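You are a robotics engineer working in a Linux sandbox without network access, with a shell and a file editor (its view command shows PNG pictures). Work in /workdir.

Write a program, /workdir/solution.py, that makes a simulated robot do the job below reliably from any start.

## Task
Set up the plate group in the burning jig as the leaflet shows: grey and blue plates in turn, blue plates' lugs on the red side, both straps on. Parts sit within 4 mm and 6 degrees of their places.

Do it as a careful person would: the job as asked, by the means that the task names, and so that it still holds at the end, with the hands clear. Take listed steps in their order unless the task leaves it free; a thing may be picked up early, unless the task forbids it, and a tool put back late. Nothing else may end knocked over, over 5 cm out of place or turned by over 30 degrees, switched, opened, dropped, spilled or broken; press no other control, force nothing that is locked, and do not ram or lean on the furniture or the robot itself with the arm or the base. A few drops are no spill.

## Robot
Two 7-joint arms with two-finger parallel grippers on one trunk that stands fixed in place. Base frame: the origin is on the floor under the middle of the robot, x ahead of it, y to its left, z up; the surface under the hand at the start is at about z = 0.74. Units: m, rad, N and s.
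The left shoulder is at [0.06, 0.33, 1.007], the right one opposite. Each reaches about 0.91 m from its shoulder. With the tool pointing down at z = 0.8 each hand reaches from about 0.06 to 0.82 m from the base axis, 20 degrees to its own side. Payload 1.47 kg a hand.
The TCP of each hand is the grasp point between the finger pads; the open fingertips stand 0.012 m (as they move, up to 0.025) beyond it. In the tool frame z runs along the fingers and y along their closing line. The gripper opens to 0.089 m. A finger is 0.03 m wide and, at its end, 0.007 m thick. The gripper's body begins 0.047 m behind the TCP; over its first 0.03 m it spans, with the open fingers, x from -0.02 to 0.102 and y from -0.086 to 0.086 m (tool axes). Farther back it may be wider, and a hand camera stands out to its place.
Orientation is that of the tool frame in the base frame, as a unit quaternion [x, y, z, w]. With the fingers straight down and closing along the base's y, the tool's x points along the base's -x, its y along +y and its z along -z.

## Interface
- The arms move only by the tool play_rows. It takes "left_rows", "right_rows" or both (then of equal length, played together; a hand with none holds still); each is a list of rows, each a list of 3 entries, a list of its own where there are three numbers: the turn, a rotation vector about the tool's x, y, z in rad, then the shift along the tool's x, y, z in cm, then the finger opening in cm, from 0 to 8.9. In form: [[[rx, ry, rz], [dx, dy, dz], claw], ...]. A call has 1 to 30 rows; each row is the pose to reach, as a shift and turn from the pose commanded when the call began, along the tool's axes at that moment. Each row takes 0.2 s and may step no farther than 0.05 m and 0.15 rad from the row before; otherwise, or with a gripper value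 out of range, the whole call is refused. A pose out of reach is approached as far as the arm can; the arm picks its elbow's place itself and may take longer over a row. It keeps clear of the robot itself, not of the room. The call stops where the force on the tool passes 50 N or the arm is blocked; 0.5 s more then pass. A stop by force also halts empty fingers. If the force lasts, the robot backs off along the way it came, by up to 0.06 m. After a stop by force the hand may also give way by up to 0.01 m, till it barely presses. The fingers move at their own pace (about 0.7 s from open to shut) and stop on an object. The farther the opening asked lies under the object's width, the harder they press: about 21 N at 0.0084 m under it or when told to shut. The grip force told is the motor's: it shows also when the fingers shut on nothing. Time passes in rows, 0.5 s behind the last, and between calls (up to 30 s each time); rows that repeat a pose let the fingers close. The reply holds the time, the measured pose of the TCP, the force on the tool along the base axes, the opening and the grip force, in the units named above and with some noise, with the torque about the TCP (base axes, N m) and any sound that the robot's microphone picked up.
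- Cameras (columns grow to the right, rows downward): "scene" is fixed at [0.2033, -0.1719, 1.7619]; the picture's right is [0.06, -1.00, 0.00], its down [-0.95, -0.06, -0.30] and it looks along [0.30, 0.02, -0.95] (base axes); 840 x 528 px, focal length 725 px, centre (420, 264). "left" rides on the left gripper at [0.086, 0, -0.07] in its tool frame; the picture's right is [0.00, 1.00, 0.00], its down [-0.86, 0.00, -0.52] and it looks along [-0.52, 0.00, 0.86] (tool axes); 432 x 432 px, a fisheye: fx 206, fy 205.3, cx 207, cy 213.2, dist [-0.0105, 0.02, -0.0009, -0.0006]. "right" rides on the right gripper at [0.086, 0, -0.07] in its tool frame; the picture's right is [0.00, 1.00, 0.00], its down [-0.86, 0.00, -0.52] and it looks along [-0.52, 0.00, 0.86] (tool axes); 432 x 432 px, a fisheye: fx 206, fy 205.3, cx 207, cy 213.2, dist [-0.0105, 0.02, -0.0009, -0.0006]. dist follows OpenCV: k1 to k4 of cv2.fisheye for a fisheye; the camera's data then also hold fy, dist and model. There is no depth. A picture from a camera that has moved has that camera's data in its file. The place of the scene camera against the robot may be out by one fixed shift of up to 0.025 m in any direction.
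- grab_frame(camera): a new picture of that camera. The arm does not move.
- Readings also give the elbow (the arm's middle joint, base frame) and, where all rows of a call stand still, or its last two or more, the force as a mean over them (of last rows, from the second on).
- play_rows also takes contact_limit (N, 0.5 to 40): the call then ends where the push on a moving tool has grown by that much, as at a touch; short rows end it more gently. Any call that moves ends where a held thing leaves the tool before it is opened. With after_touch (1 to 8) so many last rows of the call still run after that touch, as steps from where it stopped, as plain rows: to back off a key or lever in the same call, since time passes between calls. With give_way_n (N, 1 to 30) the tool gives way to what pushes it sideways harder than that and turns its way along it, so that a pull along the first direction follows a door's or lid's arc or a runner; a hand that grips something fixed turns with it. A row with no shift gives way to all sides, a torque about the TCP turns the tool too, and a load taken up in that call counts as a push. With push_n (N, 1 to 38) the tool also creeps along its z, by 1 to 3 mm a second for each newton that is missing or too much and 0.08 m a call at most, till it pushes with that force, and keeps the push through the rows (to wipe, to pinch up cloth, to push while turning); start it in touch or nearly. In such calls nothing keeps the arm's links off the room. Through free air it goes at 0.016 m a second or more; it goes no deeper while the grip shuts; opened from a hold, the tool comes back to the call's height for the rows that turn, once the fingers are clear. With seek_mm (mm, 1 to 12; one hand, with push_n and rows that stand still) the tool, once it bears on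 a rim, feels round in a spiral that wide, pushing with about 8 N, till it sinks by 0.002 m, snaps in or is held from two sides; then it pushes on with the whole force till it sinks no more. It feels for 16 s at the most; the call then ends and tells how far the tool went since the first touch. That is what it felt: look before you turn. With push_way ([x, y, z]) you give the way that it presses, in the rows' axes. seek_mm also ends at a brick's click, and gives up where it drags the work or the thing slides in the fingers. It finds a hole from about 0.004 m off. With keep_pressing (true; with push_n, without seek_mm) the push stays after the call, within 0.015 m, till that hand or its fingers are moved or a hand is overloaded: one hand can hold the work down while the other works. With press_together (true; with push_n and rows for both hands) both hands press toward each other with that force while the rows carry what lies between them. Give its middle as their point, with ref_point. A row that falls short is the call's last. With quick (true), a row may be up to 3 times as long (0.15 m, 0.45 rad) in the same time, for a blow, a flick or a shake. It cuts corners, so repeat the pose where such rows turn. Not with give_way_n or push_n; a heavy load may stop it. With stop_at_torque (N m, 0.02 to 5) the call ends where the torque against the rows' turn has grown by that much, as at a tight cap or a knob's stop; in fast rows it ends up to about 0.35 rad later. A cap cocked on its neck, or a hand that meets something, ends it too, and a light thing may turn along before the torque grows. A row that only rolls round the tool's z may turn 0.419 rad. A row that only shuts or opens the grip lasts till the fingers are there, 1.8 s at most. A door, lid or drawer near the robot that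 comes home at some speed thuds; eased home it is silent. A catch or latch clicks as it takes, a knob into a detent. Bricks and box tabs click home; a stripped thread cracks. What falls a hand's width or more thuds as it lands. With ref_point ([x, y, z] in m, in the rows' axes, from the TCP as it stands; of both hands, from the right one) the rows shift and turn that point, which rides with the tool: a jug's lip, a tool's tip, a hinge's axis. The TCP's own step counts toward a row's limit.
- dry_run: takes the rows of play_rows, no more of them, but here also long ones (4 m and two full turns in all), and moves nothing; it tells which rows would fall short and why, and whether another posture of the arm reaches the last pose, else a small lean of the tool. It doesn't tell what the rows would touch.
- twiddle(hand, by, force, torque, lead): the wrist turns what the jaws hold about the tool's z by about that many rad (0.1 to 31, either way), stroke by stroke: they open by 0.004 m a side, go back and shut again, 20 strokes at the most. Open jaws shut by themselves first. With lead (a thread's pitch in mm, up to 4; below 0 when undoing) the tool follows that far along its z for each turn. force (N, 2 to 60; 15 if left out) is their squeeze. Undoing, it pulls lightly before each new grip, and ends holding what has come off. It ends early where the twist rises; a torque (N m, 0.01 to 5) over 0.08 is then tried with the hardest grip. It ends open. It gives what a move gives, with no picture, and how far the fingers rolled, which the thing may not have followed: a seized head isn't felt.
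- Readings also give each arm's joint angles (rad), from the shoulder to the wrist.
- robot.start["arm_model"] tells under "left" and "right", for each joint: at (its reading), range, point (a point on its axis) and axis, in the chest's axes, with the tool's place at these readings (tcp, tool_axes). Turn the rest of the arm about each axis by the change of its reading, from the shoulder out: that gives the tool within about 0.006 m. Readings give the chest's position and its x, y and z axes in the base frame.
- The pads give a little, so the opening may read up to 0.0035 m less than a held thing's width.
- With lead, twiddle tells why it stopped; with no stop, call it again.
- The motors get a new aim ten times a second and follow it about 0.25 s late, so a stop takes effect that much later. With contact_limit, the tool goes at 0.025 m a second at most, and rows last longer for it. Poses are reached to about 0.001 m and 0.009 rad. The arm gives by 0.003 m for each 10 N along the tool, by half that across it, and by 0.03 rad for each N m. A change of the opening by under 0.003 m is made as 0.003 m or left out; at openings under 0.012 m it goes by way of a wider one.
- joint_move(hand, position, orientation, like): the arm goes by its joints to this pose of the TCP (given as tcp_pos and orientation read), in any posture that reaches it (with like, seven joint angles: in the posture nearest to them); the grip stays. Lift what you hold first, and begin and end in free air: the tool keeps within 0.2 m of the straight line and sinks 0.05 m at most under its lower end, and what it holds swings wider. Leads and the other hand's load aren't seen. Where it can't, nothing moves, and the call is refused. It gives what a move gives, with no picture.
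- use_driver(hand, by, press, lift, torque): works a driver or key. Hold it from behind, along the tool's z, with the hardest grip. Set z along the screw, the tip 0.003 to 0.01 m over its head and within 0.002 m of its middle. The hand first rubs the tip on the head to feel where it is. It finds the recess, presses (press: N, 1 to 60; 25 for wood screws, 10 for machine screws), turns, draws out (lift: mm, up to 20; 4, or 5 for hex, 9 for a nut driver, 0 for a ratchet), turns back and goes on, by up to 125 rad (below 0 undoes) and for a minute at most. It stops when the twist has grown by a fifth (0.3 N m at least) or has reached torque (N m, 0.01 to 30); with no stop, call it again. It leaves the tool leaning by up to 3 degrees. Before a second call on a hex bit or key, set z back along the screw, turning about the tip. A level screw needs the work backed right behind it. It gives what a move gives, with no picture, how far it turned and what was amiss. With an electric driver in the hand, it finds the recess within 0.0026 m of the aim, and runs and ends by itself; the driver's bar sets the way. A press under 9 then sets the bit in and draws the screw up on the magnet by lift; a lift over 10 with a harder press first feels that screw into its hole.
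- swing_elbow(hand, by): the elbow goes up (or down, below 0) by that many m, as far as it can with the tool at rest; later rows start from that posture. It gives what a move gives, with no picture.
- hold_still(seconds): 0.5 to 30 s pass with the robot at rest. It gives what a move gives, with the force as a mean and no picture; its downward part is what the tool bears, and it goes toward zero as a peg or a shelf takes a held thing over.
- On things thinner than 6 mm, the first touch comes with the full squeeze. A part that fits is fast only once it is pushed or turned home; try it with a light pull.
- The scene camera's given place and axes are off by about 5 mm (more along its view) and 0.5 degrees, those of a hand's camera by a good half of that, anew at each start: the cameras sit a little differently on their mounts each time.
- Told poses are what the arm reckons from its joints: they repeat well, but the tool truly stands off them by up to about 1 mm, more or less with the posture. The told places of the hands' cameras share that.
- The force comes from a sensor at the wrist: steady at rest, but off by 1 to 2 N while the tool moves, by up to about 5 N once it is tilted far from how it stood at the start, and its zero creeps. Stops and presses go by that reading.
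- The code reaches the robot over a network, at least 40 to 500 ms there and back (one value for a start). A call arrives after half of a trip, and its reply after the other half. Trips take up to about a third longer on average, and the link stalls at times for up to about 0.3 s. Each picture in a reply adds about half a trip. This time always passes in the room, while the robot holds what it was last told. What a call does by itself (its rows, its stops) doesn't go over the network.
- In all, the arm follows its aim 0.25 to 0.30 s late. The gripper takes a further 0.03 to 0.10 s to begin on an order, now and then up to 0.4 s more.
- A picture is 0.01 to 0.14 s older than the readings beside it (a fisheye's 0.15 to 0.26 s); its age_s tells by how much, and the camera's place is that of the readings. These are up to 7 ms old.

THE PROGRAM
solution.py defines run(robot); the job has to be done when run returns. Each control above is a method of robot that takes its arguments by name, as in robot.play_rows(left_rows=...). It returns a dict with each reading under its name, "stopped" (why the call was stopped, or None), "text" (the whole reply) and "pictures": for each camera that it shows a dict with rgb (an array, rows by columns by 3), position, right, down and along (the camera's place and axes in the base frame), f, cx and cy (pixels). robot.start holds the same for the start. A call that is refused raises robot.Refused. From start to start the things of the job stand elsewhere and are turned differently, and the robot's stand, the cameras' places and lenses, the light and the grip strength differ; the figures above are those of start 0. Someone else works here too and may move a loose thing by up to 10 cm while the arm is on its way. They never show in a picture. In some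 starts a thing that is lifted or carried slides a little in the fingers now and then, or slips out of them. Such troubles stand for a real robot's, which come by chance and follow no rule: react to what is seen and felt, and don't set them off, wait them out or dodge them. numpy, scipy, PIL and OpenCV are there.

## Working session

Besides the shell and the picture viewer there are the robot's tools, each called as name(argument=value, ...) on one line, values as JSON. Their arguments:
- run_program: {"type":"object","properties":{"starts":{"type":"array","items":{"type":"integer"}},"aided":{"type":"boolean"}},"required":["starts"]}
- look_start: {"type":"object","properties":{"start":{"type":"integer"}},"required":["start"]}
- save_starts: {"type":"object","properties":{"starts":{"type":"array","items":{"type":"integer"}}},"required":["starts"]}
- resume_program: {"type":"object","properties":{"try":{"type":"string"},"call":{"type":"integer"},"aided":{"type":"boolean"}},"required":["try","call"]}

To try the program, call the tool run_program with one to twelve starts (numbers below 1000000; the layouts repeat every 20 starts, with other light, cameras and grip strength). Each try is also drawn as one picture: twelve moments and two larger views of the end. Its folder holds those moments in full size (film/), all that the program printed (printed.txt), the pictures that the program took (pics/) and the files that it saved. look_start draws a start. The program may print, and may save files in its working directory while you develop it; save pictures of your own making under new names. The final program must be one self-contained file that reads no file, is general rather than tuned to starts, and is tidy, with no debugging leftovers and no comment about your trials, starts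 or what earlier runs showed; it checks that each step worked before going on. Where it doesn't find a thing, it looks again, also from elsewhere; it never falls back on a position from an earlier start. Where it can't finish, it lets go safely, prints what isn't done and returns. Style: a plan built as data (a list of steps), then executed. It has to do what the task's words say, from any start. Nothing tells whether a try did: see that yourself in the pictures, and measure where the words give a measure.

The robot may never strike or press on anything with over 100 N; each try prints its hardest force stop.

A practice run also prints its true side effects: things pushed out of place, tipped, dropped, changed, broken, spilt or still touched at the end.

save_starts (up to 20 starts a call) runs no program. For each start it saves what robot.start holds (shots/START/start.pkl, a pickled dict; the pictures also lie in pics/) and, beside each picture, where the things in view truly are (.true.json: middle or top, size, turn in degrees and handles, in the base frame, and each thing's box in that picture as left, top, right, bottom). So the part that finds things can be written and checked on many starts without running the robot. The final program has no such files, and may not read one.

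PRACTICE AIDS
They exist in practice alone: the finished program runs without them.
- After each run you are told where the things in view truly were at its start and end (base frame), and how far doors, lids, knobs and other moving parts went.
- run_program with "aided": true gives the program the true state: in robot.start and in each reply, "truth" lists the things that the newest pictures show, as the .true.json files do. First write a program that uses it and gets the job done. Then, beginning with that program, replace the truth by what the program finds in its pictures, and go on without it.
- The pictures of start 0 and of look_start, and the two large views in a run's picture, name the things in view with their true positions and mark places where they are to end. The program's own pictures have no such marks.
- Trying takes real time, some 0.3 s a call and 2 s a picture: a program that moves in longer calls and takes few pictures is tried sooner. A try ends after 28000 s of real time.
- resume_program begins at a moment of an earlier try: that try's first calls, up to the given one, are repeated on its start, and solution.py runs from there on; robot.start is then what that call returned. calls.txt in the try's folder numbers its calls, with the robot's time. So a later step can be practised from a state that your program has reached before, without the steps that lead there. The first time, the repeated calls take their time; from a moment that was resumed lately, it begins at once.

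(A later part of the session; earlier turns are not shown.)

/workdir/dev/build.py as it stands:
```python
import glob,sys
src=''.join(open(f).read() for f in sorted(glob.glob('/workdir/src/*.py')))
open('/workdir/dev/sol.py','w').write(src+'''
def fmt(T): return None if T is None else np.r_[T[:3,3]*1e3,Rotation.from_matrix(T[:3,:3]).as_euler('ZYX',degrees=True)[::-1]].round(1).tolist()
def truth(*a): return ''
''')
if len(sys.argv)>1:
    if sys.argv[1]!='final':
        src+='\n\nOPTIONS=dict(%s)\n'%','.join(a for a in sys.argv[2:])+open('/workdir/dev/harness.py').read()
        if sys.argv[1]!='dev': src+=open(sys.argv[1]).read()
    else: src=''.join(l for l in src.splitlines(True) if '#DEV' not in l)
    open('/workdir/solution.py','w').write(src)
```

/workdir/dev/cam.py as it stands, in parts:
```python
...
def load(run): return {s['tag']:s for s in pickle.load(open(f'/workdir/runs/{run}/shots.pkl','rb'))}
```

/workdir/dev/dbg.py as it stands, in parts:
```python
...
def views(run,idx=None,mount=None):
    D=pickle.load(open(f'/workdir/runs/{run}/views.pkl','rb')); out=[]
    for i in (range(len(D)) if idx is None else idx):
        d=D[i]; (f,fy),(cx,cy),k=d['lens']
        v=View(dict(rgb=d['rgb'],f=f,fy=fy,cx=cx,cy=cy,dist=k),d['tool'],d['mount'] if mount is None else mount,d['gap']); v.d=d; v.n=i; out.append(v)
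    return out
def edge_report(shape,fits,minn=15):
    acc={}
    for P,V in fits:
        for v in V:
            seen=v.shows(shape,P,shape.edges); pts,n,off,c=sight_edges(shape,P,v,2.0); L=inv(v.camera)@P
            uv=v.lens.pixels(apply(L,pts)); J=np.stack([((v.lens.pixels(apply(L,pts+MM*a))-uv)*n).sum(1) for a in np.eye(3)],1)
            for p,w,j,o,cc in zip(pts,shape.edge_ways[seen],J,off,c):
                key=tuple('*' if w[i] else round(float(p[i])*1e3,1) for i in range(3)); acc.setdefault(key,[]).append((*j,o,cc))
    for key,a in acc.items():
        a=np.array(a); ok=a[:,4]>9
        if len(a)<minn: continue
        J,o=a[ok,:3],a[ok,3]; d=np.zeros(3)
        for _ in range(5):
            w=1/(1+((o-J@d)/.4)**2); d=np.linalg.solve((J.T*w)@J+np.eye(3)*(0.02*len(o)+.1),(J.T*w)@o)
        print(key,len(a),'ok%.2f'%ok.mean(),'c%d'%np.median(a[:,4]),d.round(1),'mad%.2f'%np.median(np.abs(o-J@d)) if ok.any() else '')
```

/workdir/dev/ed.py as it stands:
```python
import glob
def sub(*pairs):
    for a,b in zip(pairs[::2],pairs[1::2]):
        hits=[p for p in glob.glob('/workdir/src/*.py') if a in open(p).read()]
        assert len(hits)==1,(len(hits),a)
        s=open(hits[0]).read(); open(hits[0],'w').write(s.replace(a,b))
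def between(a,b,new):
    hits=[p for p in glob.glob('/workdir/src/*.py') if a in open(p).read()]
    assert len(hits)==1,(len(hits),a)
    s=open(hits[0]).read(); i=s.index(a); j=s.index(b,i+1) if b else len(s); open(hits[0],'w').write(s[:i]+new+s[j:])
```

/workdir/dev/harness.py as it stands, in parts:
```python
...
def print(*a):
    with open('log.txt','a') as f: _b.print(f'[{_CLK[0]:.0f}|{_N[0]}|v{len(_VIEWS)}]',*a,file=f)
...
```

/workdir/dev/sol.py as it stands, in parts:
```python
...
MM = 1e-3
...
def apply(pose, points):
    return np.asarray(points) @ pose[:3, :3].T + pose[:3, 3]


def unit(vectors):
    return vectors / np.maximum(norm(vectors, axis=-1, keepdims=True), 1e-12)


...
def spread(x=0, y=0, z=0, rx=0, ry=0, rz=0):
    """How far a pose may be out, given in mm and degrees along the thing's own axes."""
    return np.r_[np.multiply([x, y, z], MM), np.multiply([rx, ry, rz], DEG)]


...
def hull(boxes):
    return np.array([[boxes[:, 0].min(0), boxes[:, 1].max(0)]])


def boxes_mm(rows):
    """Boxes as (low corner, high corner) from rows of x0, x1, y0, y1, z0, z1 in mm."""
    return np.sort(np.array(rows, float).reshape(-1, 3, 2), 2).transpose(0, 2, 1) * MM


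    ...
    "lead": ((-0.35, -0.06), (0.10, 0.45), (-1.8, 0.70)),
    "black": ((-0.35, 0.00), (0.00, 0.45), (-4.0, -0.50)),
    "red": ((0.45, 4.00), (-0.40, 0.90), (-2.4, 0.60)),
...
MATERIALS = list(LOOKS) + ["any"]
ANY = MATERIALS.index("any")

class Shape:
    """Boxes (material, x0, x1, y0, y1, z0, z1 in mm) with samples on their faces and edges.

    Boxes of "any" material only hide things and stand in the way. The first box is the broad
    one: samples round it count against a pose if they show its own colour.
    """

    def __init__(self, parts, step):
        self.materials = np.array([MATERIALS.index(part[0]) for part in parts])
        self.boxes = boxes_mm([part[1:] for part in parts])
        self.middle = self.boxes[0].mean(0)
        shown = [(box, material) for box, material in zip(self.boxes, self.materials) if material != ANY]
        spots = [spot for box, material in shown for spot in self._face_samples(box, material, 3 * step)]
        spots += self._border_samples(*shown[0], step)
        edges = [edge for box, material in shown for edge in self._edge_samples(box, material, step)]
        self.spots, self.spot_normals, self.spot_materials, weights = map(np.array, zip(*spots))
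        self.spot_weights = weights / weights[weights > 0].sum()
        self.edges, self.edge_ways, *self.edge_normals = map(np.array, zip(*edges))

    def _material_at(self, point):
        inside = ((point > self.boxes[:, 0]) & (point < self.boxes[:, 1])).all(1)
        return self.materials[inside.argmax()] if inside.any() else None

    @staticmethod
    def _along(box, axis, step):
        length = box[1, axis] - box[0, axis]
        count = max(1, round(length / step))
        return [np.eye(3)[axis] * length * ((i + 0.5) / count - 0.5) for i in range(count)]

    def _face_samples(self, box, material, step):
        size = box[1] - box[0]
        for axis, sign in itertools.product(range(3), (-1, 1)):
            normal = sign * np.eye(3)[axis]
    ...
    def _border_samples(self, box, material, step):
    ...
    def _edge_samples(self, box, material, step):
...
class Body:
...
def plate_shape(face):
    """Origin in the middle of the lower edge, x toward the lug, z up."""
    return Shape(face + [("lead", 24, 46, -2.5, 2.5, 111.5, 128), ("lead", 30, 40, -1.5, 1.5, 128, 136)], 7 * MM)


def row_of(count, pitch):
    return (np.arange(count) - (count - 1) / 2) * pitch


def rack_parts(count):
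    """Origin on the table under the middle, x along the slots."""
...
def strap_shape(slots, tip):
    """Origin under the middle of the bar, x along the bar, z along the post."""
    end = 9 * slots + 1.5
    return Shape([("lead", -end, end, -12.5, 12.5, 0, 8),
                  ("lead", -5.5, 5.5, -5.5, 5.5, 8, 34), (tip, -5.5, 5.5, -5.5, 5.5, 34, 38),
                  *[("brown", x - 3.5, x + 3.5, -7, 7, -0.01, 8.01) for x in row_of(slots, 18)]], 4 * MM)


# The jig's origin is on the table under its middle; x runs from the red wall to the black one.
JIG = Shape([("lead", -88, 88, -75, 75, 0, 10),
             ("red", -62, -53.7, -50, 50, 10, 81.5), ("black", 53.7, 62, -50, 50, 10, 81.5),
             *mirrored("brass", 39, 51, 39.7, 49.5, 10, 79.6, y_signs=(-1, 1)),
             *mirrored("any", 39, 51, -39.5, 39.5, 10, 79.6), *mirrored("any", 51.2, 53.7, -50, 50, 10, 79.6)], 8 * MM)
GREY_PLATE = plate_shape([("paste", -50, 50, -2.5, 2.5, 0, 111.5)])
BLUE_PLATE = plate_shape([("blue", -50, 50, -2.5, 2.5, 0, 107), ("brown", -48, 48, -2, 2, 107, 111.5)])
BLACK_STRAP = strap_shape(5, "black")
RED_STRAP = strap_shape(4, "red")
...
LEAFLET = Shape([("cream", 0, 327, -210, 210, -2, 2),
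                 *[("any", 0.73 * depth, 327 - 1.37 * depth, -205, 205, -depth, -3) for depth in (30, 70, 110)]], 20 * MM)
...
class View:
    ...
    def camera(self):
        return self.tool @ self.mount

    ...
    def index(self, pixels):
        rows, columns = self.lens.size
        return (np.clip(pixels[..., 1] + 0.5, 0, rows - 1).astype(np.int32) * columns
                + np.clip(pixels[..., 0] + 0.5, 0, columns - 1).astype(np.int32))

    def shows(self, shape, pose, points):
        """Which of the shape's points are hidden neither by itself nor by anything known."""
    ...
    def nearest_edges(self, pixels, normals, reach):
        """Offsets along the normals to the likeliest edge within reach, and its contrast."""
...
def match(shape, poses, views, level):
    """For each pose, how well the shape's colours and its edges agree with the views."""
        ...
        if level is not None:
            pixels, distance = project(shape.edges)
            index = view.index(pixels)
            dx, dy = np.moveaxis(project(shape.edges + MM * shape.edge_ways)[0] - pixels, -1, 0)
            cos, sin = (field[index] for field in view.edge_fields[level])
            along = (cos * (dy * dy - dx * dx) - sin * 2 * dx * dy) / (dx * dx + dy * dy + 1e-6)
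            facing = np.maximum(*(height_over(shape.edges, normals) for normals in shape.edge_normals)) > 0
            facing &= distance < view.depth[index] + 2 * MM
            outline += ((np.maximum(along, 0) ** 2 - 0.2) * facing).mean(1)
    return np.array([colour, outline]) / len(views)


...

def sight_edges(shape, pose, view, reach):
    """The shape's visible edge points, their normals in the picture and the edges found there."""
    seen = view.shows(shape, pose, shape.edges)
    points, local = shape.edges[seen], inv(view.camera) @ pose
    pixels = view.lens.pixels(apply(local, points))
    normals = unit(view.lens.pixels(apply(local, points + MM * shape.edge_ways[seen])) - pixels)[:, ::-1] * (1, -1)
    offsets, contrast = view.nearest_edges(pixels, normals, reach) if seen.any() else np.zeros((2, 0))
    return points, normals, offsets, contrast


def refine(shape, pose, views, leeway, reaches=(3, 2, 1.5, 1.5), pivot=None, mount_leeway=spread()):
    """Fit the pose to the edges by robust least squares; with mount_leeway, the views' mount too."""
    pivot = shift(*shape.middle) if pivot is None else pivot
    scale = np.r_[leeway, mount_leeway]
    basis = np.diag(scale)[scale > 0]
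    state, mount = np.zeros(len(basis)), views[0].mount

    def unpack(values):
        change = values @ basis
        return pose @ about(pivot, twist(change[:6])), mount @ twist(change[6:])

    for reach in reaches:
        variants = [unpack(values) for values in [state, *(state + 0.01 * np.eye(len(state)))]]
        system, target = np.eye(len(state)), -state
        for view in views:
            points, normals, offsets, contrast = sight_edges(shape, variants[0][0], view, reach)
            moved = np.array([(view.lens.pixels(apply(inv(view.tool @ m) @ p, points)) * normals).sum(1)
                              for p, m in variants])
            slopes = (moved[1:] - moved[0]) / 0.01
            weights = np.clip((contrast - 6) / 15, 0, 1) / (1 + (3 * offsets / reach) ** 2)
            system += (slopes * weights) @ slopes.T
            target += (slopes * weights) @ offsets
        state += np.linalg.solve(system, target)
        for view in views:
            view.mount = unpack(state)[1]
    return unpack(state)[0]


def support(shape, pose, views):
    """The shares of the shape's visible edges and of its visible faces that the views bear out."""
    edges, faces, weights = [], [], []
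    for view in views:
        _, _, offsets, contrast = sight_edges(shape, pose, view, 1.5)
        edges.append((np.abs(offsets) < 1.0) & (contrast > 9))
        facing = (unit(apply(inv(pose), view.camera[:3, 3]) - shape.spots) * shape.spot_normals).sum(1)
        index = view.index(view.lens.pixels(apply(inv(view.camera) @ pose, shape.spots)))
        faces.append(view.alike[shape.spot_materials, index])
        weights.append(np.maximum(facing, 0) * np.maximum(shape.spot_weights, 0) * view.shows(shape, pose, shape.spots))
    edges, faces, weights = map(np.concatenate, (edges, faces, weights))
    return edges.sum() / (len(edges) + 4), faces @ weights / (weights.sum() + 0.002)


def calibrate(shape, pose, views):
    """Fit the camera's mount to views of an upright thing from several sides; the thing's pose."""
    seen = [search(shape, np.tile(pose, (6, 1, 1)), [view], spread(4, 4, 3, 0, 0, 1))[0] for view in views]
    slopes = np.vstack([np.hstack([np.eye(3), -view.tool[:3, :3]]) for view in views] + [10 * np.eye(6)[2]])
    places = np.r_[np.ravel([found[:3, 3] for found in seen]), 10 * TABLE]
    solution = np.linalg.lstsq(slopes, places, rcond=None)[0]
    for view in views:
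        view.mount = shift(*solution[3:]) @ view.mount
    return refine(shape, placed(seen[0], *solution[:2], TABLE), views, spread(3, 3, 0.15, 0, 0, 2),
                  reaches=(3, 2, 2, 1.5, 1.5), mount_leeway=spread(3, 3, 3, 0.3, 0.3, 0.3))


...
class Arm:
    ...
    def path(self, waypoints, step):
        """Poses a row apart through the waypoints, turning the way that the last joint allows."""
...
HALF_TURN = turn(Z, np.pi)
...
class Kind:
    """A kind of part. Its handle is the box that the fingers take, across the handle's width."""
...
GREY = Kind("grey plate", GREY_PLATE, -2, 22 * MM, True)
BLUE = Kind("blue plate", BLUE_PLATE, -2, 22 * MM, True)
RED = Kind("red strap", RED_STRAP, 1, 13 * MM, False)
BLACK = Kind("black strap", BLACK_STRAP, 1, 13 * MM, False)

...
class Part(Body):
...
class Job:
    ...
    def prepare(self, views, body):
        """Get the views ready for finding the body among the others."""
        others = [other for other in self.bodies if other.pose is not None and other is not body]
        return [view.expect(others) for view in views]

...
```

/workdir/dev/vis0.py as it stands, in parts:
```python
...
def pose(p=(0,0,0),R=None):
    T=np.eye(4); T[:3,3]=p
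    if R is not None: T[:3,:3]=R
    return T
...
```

```bash
cd /workdir && cat > /tmp/s3.py <<'E'
import sys; sys.path.insert(0,'dev')
from dbg import *
import sol
items=[]
for run in ('009_start0','009_start3','009_start7'):
    D=pickle.load(open(f'runs/{run}/views.pkl','rb'))
    idx=[i for i,d in enumerate(D) if d['load'] and 'plate' in d['bodies'][d['load']][0]]
    for v in views(run,idx):
        name,P=v.d['bodies'][v.d['load']]; k=name[:4]
        c=apply(P,[0,0,.068]); t=min([t for t in v.d['truth'] if 'plate' in t['name']],key=lambda t:norm(t['centre']-c))
        items.append((run[-1],k,v,P,np.array(t['centre']),v.rgb.copy()))
for gamma in (1,1.6,2.2):
    E={}
    for r,k,v,P,c,rgb in items:
        v.rgb=(100*(rgb/100)**gamma/gamma).astype(np.float32); kind=GREY if k=='grey' else BLUE
        T=refine(kind.shape,P,[v],spread(0.5, 1.5, 2, 2, 1.5, 0.7),(3,2,1.5,1.5,1.5),pivot=kind.handle_pose)
        E.setdefault((r,k,c[2]>.89),[]).append((c-apply(T,[0,0,.068]))*1e3)
    print('gamma',gamma)
    for key in sorted(E): print(key,np.mean(E[key],0),np.std(E[key],0))
E
python /tmp/s3.py
```

```text
gamma 1
('0', 'blue', np.False_) [ 0.08 -1.44  0.47] [0.3  0.29 0.38]
('0', 'blue', np.True_) [-0.16 -1.79  0.97] [0.17 0.31 0.37]
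('0', 'grey', np.False_) [ 0.89 -0.63 -0.1 ] [0.28 0.16 0.28]
('0', 'grey', np.True_) [ 0.51 -1.48  0.46] [0.16 0.42 0.56]
('3', 'blue', np.False_) [ 0.01 -1.19  0.08] [0.06 0.14 0.73]
('3', 'blue', np.True_) [-0.5  -1.32  1.11] [0.27 0.2  0.2 ]
('3', 'grey', np.False_) [ 0.56 -0.21 -0.25] [0.39 0.49 0.35]
('3', 'grey', np.True_) [ 0.35 -0.76  0.84] [0.37 0.42 0.25]
('7', 'blue', np.False_) [-0.26 -0.22  0.41] [0.22 0.38 0.26]
('7', 'blue', np.True_) [-0.13  0.02  1.34] [0.29 0.23 0.55]
('7', 'grey', np.False_) [ 0.68  0.17 -0.51] [0.43 0.35 0.26]
('7', 'grey', np.True_) [0.39 0.11 0.79] [0.15 0.33 0.51]
gamma 1.6
('0', 'blue', np.False_) [ 0.11 -1.29  0.38] [0.3  0.29 0.39]
('0', 'blue', np.True_) [-0.09 -1.66  0.75] [0.17 0.31 0.38]
('0', 'grey', np.False_) [ 0.85 -0.5  -0.27] [0.27 0.16 0.26]
('0', 'grey', np.True_) [ 0.52 -1.42  0.27] [0.17 0.39 0.56]
('3', 'blue', np.False_) [ 0.07 -1.08  0.02] [0.06 0.15 0.72]
('3', 'blue', np.True_) [-0.41 -1.19  0.88] [0.27 0.21 0.15]
('3', 'grey', np.False_) [ 0.51 -0.05 -0.45] [0.39 0.51 0.31]
('3', 'grey', np.True_) [ 0.35 -0.67  0.64] [0.36 0.42 0.27]
('7', 'blue', np.False_) [-0.22 -0.09  0.41] [0.22 0.39 0.23]
('7', 'blue', np.True_) [-0.11  0.14  1.11] [0.3  0.24 0.5 ]
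('7', 'grey', np.False_) [ 0.62  0.33 -0.69] [0.44 0.34 0.24]
('7', 'grey', np.True_) [0.4  0.23 0.6 ] [0.16 0.31 0.51]
gamma 2.2
('0', 'blue', np.False_) [ 0.14 -1.17  0.28] [0.31 0.27 0.36]
('0', 'blue', np.True_) [-0.01 -1.56  0.53] [0.17 0.3  0.35]
('0', 'grey', np.False_) [ 0.83 -0.32 -0.49] [0.26 0.17 0.23]
('0', 'grey', np.True_) [ 0.52 -1.36  0.13] [0.17 0.38 0.56]
('3', 'blue', np.False_) [ 0.12 -1.   -0.03] [0.06 0.16 0.7 ]
('3', 'blue', np.True_) [-0.32 -1.11  0.72] [0.29 0.23 0.13]
('3', 'grey', np.False_) [ 0.47  0.1  -0.58] [0.41 0.52 0.25]
('3', 'grey', np.True_) [ 0.36 -0.58  0.53] [0.35 0.41 0.3 ]
('7', 'blue', np.False_) [-0.18  0.03  0.31] [0.21 0.4  0.23]
('7', 'blue', np.True_) [-0.05  0.24  0.86] [0.31 0.25 0.44]
('7', 'grey', np.False_) [ 0.58  0.52 -0.9 ] [0.44 0.36 0.27]
('7', 'grey', np.True_) [0.41 0.36 0.4 ] [0.18 0.32 0.51]
```

```bash
cd /workdir && PYTHONPATH=dev python - <<'E'
from ed import *
between('class Shape:','    def _material_at','''class Shape:
    """Boxes (material, x0, x1, y0, y1, z0, z1 in mm) with samples on their faces and edges.

    Boxes of "any" material only hide things and stand in the way. The first box is the broad
    one: samples round it count against a pose if they show its own colour. The telling boxes
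    set the thing apart from its likes and weigh more; the rounded ones have no edges.
    """

    def __init__(self, parts, step, telling=(), rounded=()):
        self.materials = np.array([MATERIALS.index(part[0]) for part in parts])
        self.boxes = boxes_mm([part[1:] for part in parts])
        self.middle = self.boxes[0].mean(0)
        spots = [(*spot, False) for spot in self._border_samples(self.boxes[0], self.materials[0], step)]
        edges = []
        for part, box, material in zip(parts, self.boxes, self.materials):
            if material != ANY:
                spots += [(*spot, part in telling) for spot in self._face_samples(box, material, step * (1 if part in telling else 3))]
            if material != ANY and part not in rounded:
                edges += [(*edge, part in telling) for edge in self._edge_samples(box, material, step)]
        self.spots, self.spot_normals, self.spot_materials, areas, self.telling_spots = map(np.array, zip(*spots))
        self.edges, self.edge_ways, *self.edge_normals, telling_edges = map(np.array, zip(*edges))
        weights = areas * np.where(self.telling_spots, 4, 1)
        self.spot_weights, self.edge_weights = weights / weights[weights > 0].sum(), np.where(telling_edges, 3, 1)

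''')
sub('''    return Shape(face + [("lead", 24, 46, -2.5, 2.5, 111.5, 128), ("lead", 30, 40, -1.5, 1.5, 128, 136)], 7 * MM)''',
'''    lug = [("lead", 24, 46, -2.5, 2.5, 111.5, 128), ("lead", 30, 40, -1.5, 1.5, 128, 136)]
    return Shape(face + lug, 7 * MM, telling=lug)''')
between('    end = 9 * slots + 1.5','# The jig\'s origin','''    end = 9 * slots + 1.5
    post = [("lead", -7, 7, -7, 7, 9, 33), (tip, -7, 7, -7, 7, 33, 38)]
    holes = [("brown", x - 3.5, x + 3.5, -7, 7, -0.01, 9.01) for x in row_of(slots, 18)]
    return Shape([("lead", -end, end, -12.5, 12.5, 0, 9), *post, *holes], 4 * MM, telling=post[1:], rounded=post)


''')
sub('("paste", -50, 50, -2.5, 2.5, 0, 111.5)','("paste", -49.8, 49.8, -2.5, 2.5, 0, 111.5)',
    '("blue", -50, 50, -2.5, 2.5, 0, 107)','("blue", -49.7, 49.7, -2.5, 2.5, 0, 107)',
    '(0.00, 0.45), (-4.0, -0.50)','(-0.04, 0.45), (-4.0, -0.20)',
    'outline += ((np.maximum(along, 0) ** 2 - 0.2) * facing).mean(1)','outline += np.average((np.maximum(along, 0) ** 2 - 0.2) * facing, 1, shape.edge_weights)')
between('def sight_edges','def refine','''def sight_edges(shape, pose, view, reach):
    """Which edge points of the shape are seen, their normals in the picture and the edges found there."""
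    seen = view.shows(shape, pose, shape.edges)
    points, local = shape.edges[seen], inv(view.camera) @ pose
    pixels = view.lens.pixels(apply(local, points))
    normals = unit(view.lens.pixels(apply(local, points + MM * shape.edge_ways[seen])) - pixels)[:, ::-1] * (1, -1)
    offsets, contrast = view.nearest_edges(pixels, normals, reach) if seen.any() else np.zeros((2, 0))
    return seen, normals, offsets, contrast


''')
sub('points, normals, offsets, contrast = sight_edges(shape, variants','seen, normals, offsets, contrast = sight_edges(shape, variants',
    'apply(inv(view.tool @ m) @ p, points))','apply(inv(view.tool @ m) @ p, shape.edges[seen]))')
between('def support','def calibrate','''def support(shape, pose, views):
    """The shares of the shape's visible edges and of its visible faces that the views bear out."""
    edges, faces, telling = np.array([[0, 4], [0, 0.002], [0.001, 0.002]])
    for view in views:
        seen, _, offsets, contrast = sight_edges(shape, pose, view, 1.5)
        edges += shape.edge_weights[seen] @ ((np.abs(offsets) < 1) & (contrast > 9)), shape.edge_weights[seen].sum()
        facing = (unit(apply(inv(pose), view.camera[:3, 3]) - shape.spots) * shape.spot_normals).sum(1)
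        alike = view.alike[shape.spot_materials, view.index(view.lens.pixels(apply(inv(view.camera) @ pose, shape.spots)))]
        weights = np.maximum(facing, 0) * np.maximum(shape.spot_weights, 0) * view.shows(shape, pose, shape.spots)
        faces += weights @ alike, weights.sum()
        telling += weights @ (alike & shape.telling_spots), weights @ shape.telling_spots
    return np.array([np.divide(*edges), min(np.divide(*faces), np.divide(*telling) + 0.3)])


''')
sub('Kind("red strap", RED_STRAP, 1, 13 * MM','Kind("red strap", RED_STRAP, 1, 16 * MM','BLACK_STRAP, 1, 13 * MM','BLACK_STRAP, 1, 16 * MM')
E
sed -i 's/seen=v.shows(shape,P,shape.edges); pts,n,off,c=sight_edges(shape,P,v,2.0)/seen,n,off,c=sight_edges(shape,P,v,2.0); pts=shape.edges[seen]/' dev/dbg.py
cat >> dev/dbg.py <<'E'
KINDS={k.name:k for k in (GREY,BLUE,RED,BLACK)}
_SH={'jig':JIG,'leaflet':LEAFLET,'blue plate rack':Shape(rack_parts(4),14*MM),'grey plate rack':Shape(rack_parts(5),14*MM)}
def job_at(v):
    J=Job.__new__(Job)
    J.bodies=[Part(n,KINDS[n].shape,P,KINDS[n]) if n in KINDS else Body(n,_SH[n],P) for n,P in v.d['bodies']]
    J.jig,J.leaflet=J.bodies[:2]
    return J
def true_of(v,part,T=None):
    key={'grey':'pasted','blue':'envel','red ':'red-t','blac':'black-'}[part.name[:4]]
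    c=apply(part.pose if T is None else T,hull(part.shape.boxes)[0].mean(0)); C=[t for t in v.d['truth'] if t['name'].startswith(key)]
    t=min(C,key=lambda t:norm(t['centre']-c)); return ((t['centre']-c)*1e3).round(1),t
E
python dev/build.py; cat > /tmp/s4.py <<'E'
import sys; sys.path.insert(0,'dev')
from dbg import *
for run in ('009_start0','009_start3','009_start7'):
    D=pickle.load(open(f'runs/{run}/views.pkl','rb'))
    n=[i for i,d in enumerate(D) if len(d['bodies'])==7 and i>=9][:3]; m=[i for i,d in enumerate(D) if len(d['bodies'])==13][:3]
    J=job_at(views(run,[m[-1]+1])[0])
    for idx,kind in ((n,BLUE),(m,GREY)):
        V=views(run,idx)
        for p in J.parts:
            if p.kind is kind:
                J.prepare(V,p); P=p.pose if p.pose[0,0]>0 else p.pose@HALF_TURN
                Q=np.array([P,P@HALF_TURN])
                print(run[-1],kind.name[:4],p.pose[0,0]>0,match(p.shape,Q,V,0).T.ravel(),support(p.shape,Q[0],V),support(p.shape,Q[1],V))
E
python /tmp/s4.py
```

```text
0 blue True [0.11 0.14 0.07 0.08] [0.84 0.96] [0.61 0.31]
0 blue True [0.11 0.14 0.08 0.09] [0.8  0.98] [0.61 0.4 ]
0 blue True [0.1  0.16 0.08 0.1 ] [0.85 0.96] [0.66 0.44]
0 blue True [0.1  0.18 0.07 0.1 ] [0.74 0.95] [0.57 0.41]
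0 grey False [0.03 0.16 0.02 0.16] [0.74 0.96] [0.58 0.64]
0 grey True [0.05 0.22 0.04 0.17] [0.83 0.98] [0.62 0.91]
0 grey True [0.06 0.21 0.05 0.14] [0.76 0.95] [0.61 0.91]
0 grey True [0.04 0.23 0.04 0.2 ] [0.83 0.93] [0.68 0.88]
0 grey True [0.04 0.2  0.03 0.19] [0.8  0.87] [0.61 0.79]
3 blue True [0.11 0.12 0.07 0.06] [0.78 0.95] [0.56 0.31]
3 blue True [0.11 0.13 0.08 0.08] [0.81 0.98] [0.61 0.4 ]
3 blue True [0.11 0.17 0.08 0.1 ] [0.85 0.98] [0.59 0.47]
3 blue True [0.1  0.17 0.07 0.1 ] [0.8  0.98] [0.55 0.39]
3 grey True [0.03 0.17 0.02 0.13] [0.84 0.96] [0.61 0.7 ]
3 grey True [0.05 0.2  0.04 0.17] [0.81 0.95] [0.63 0.89]
3 grey True [0.07 0.2  0.06 0.16] [0.77 0.93] [0.6  0.89]
3 grey True [0.05 0.24 0.04 0.23] [0.81 0.91] [0.69 0.86]
3 grey True [0.05 0.21 0.03 0.19] [0.83 0.89] [0.67 0.81]
7 blue True [0.11 0.11 0.07 0.07] [0.75 0.92] [0.53 0.31]
7 blue True [0.11 0.13 0.08 0.07] [0.72 0.98] [0.57 0.39]
7 blue True [0.1  0.16 0.08 0.1 ] [0.81 0.96] [0.61 0.44]
7 blue True [0.1  0.17 0.07 0.1 ] [0.72 0.91] [0.54 0.39]
7 grey True [0.04 0.17 0.03 0.12] [0.85 0.97] [0.61 0.62]
7 grey True [0.04 0.19 0.03 0.16] [0.79 0.98] [0.58 0.72]
7 grey True [0.06 0.17 0.05 0.13] [0.76 0.93] [0.58 0.87]
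7 grey False [0.04 0.2  0.04 0.2 ] [0.77 0.9 ] [0.66 0.84]
7 grey False [0.04 0.18 0.03 0.19] [0.79 0.87] [0.64 0.79]
```

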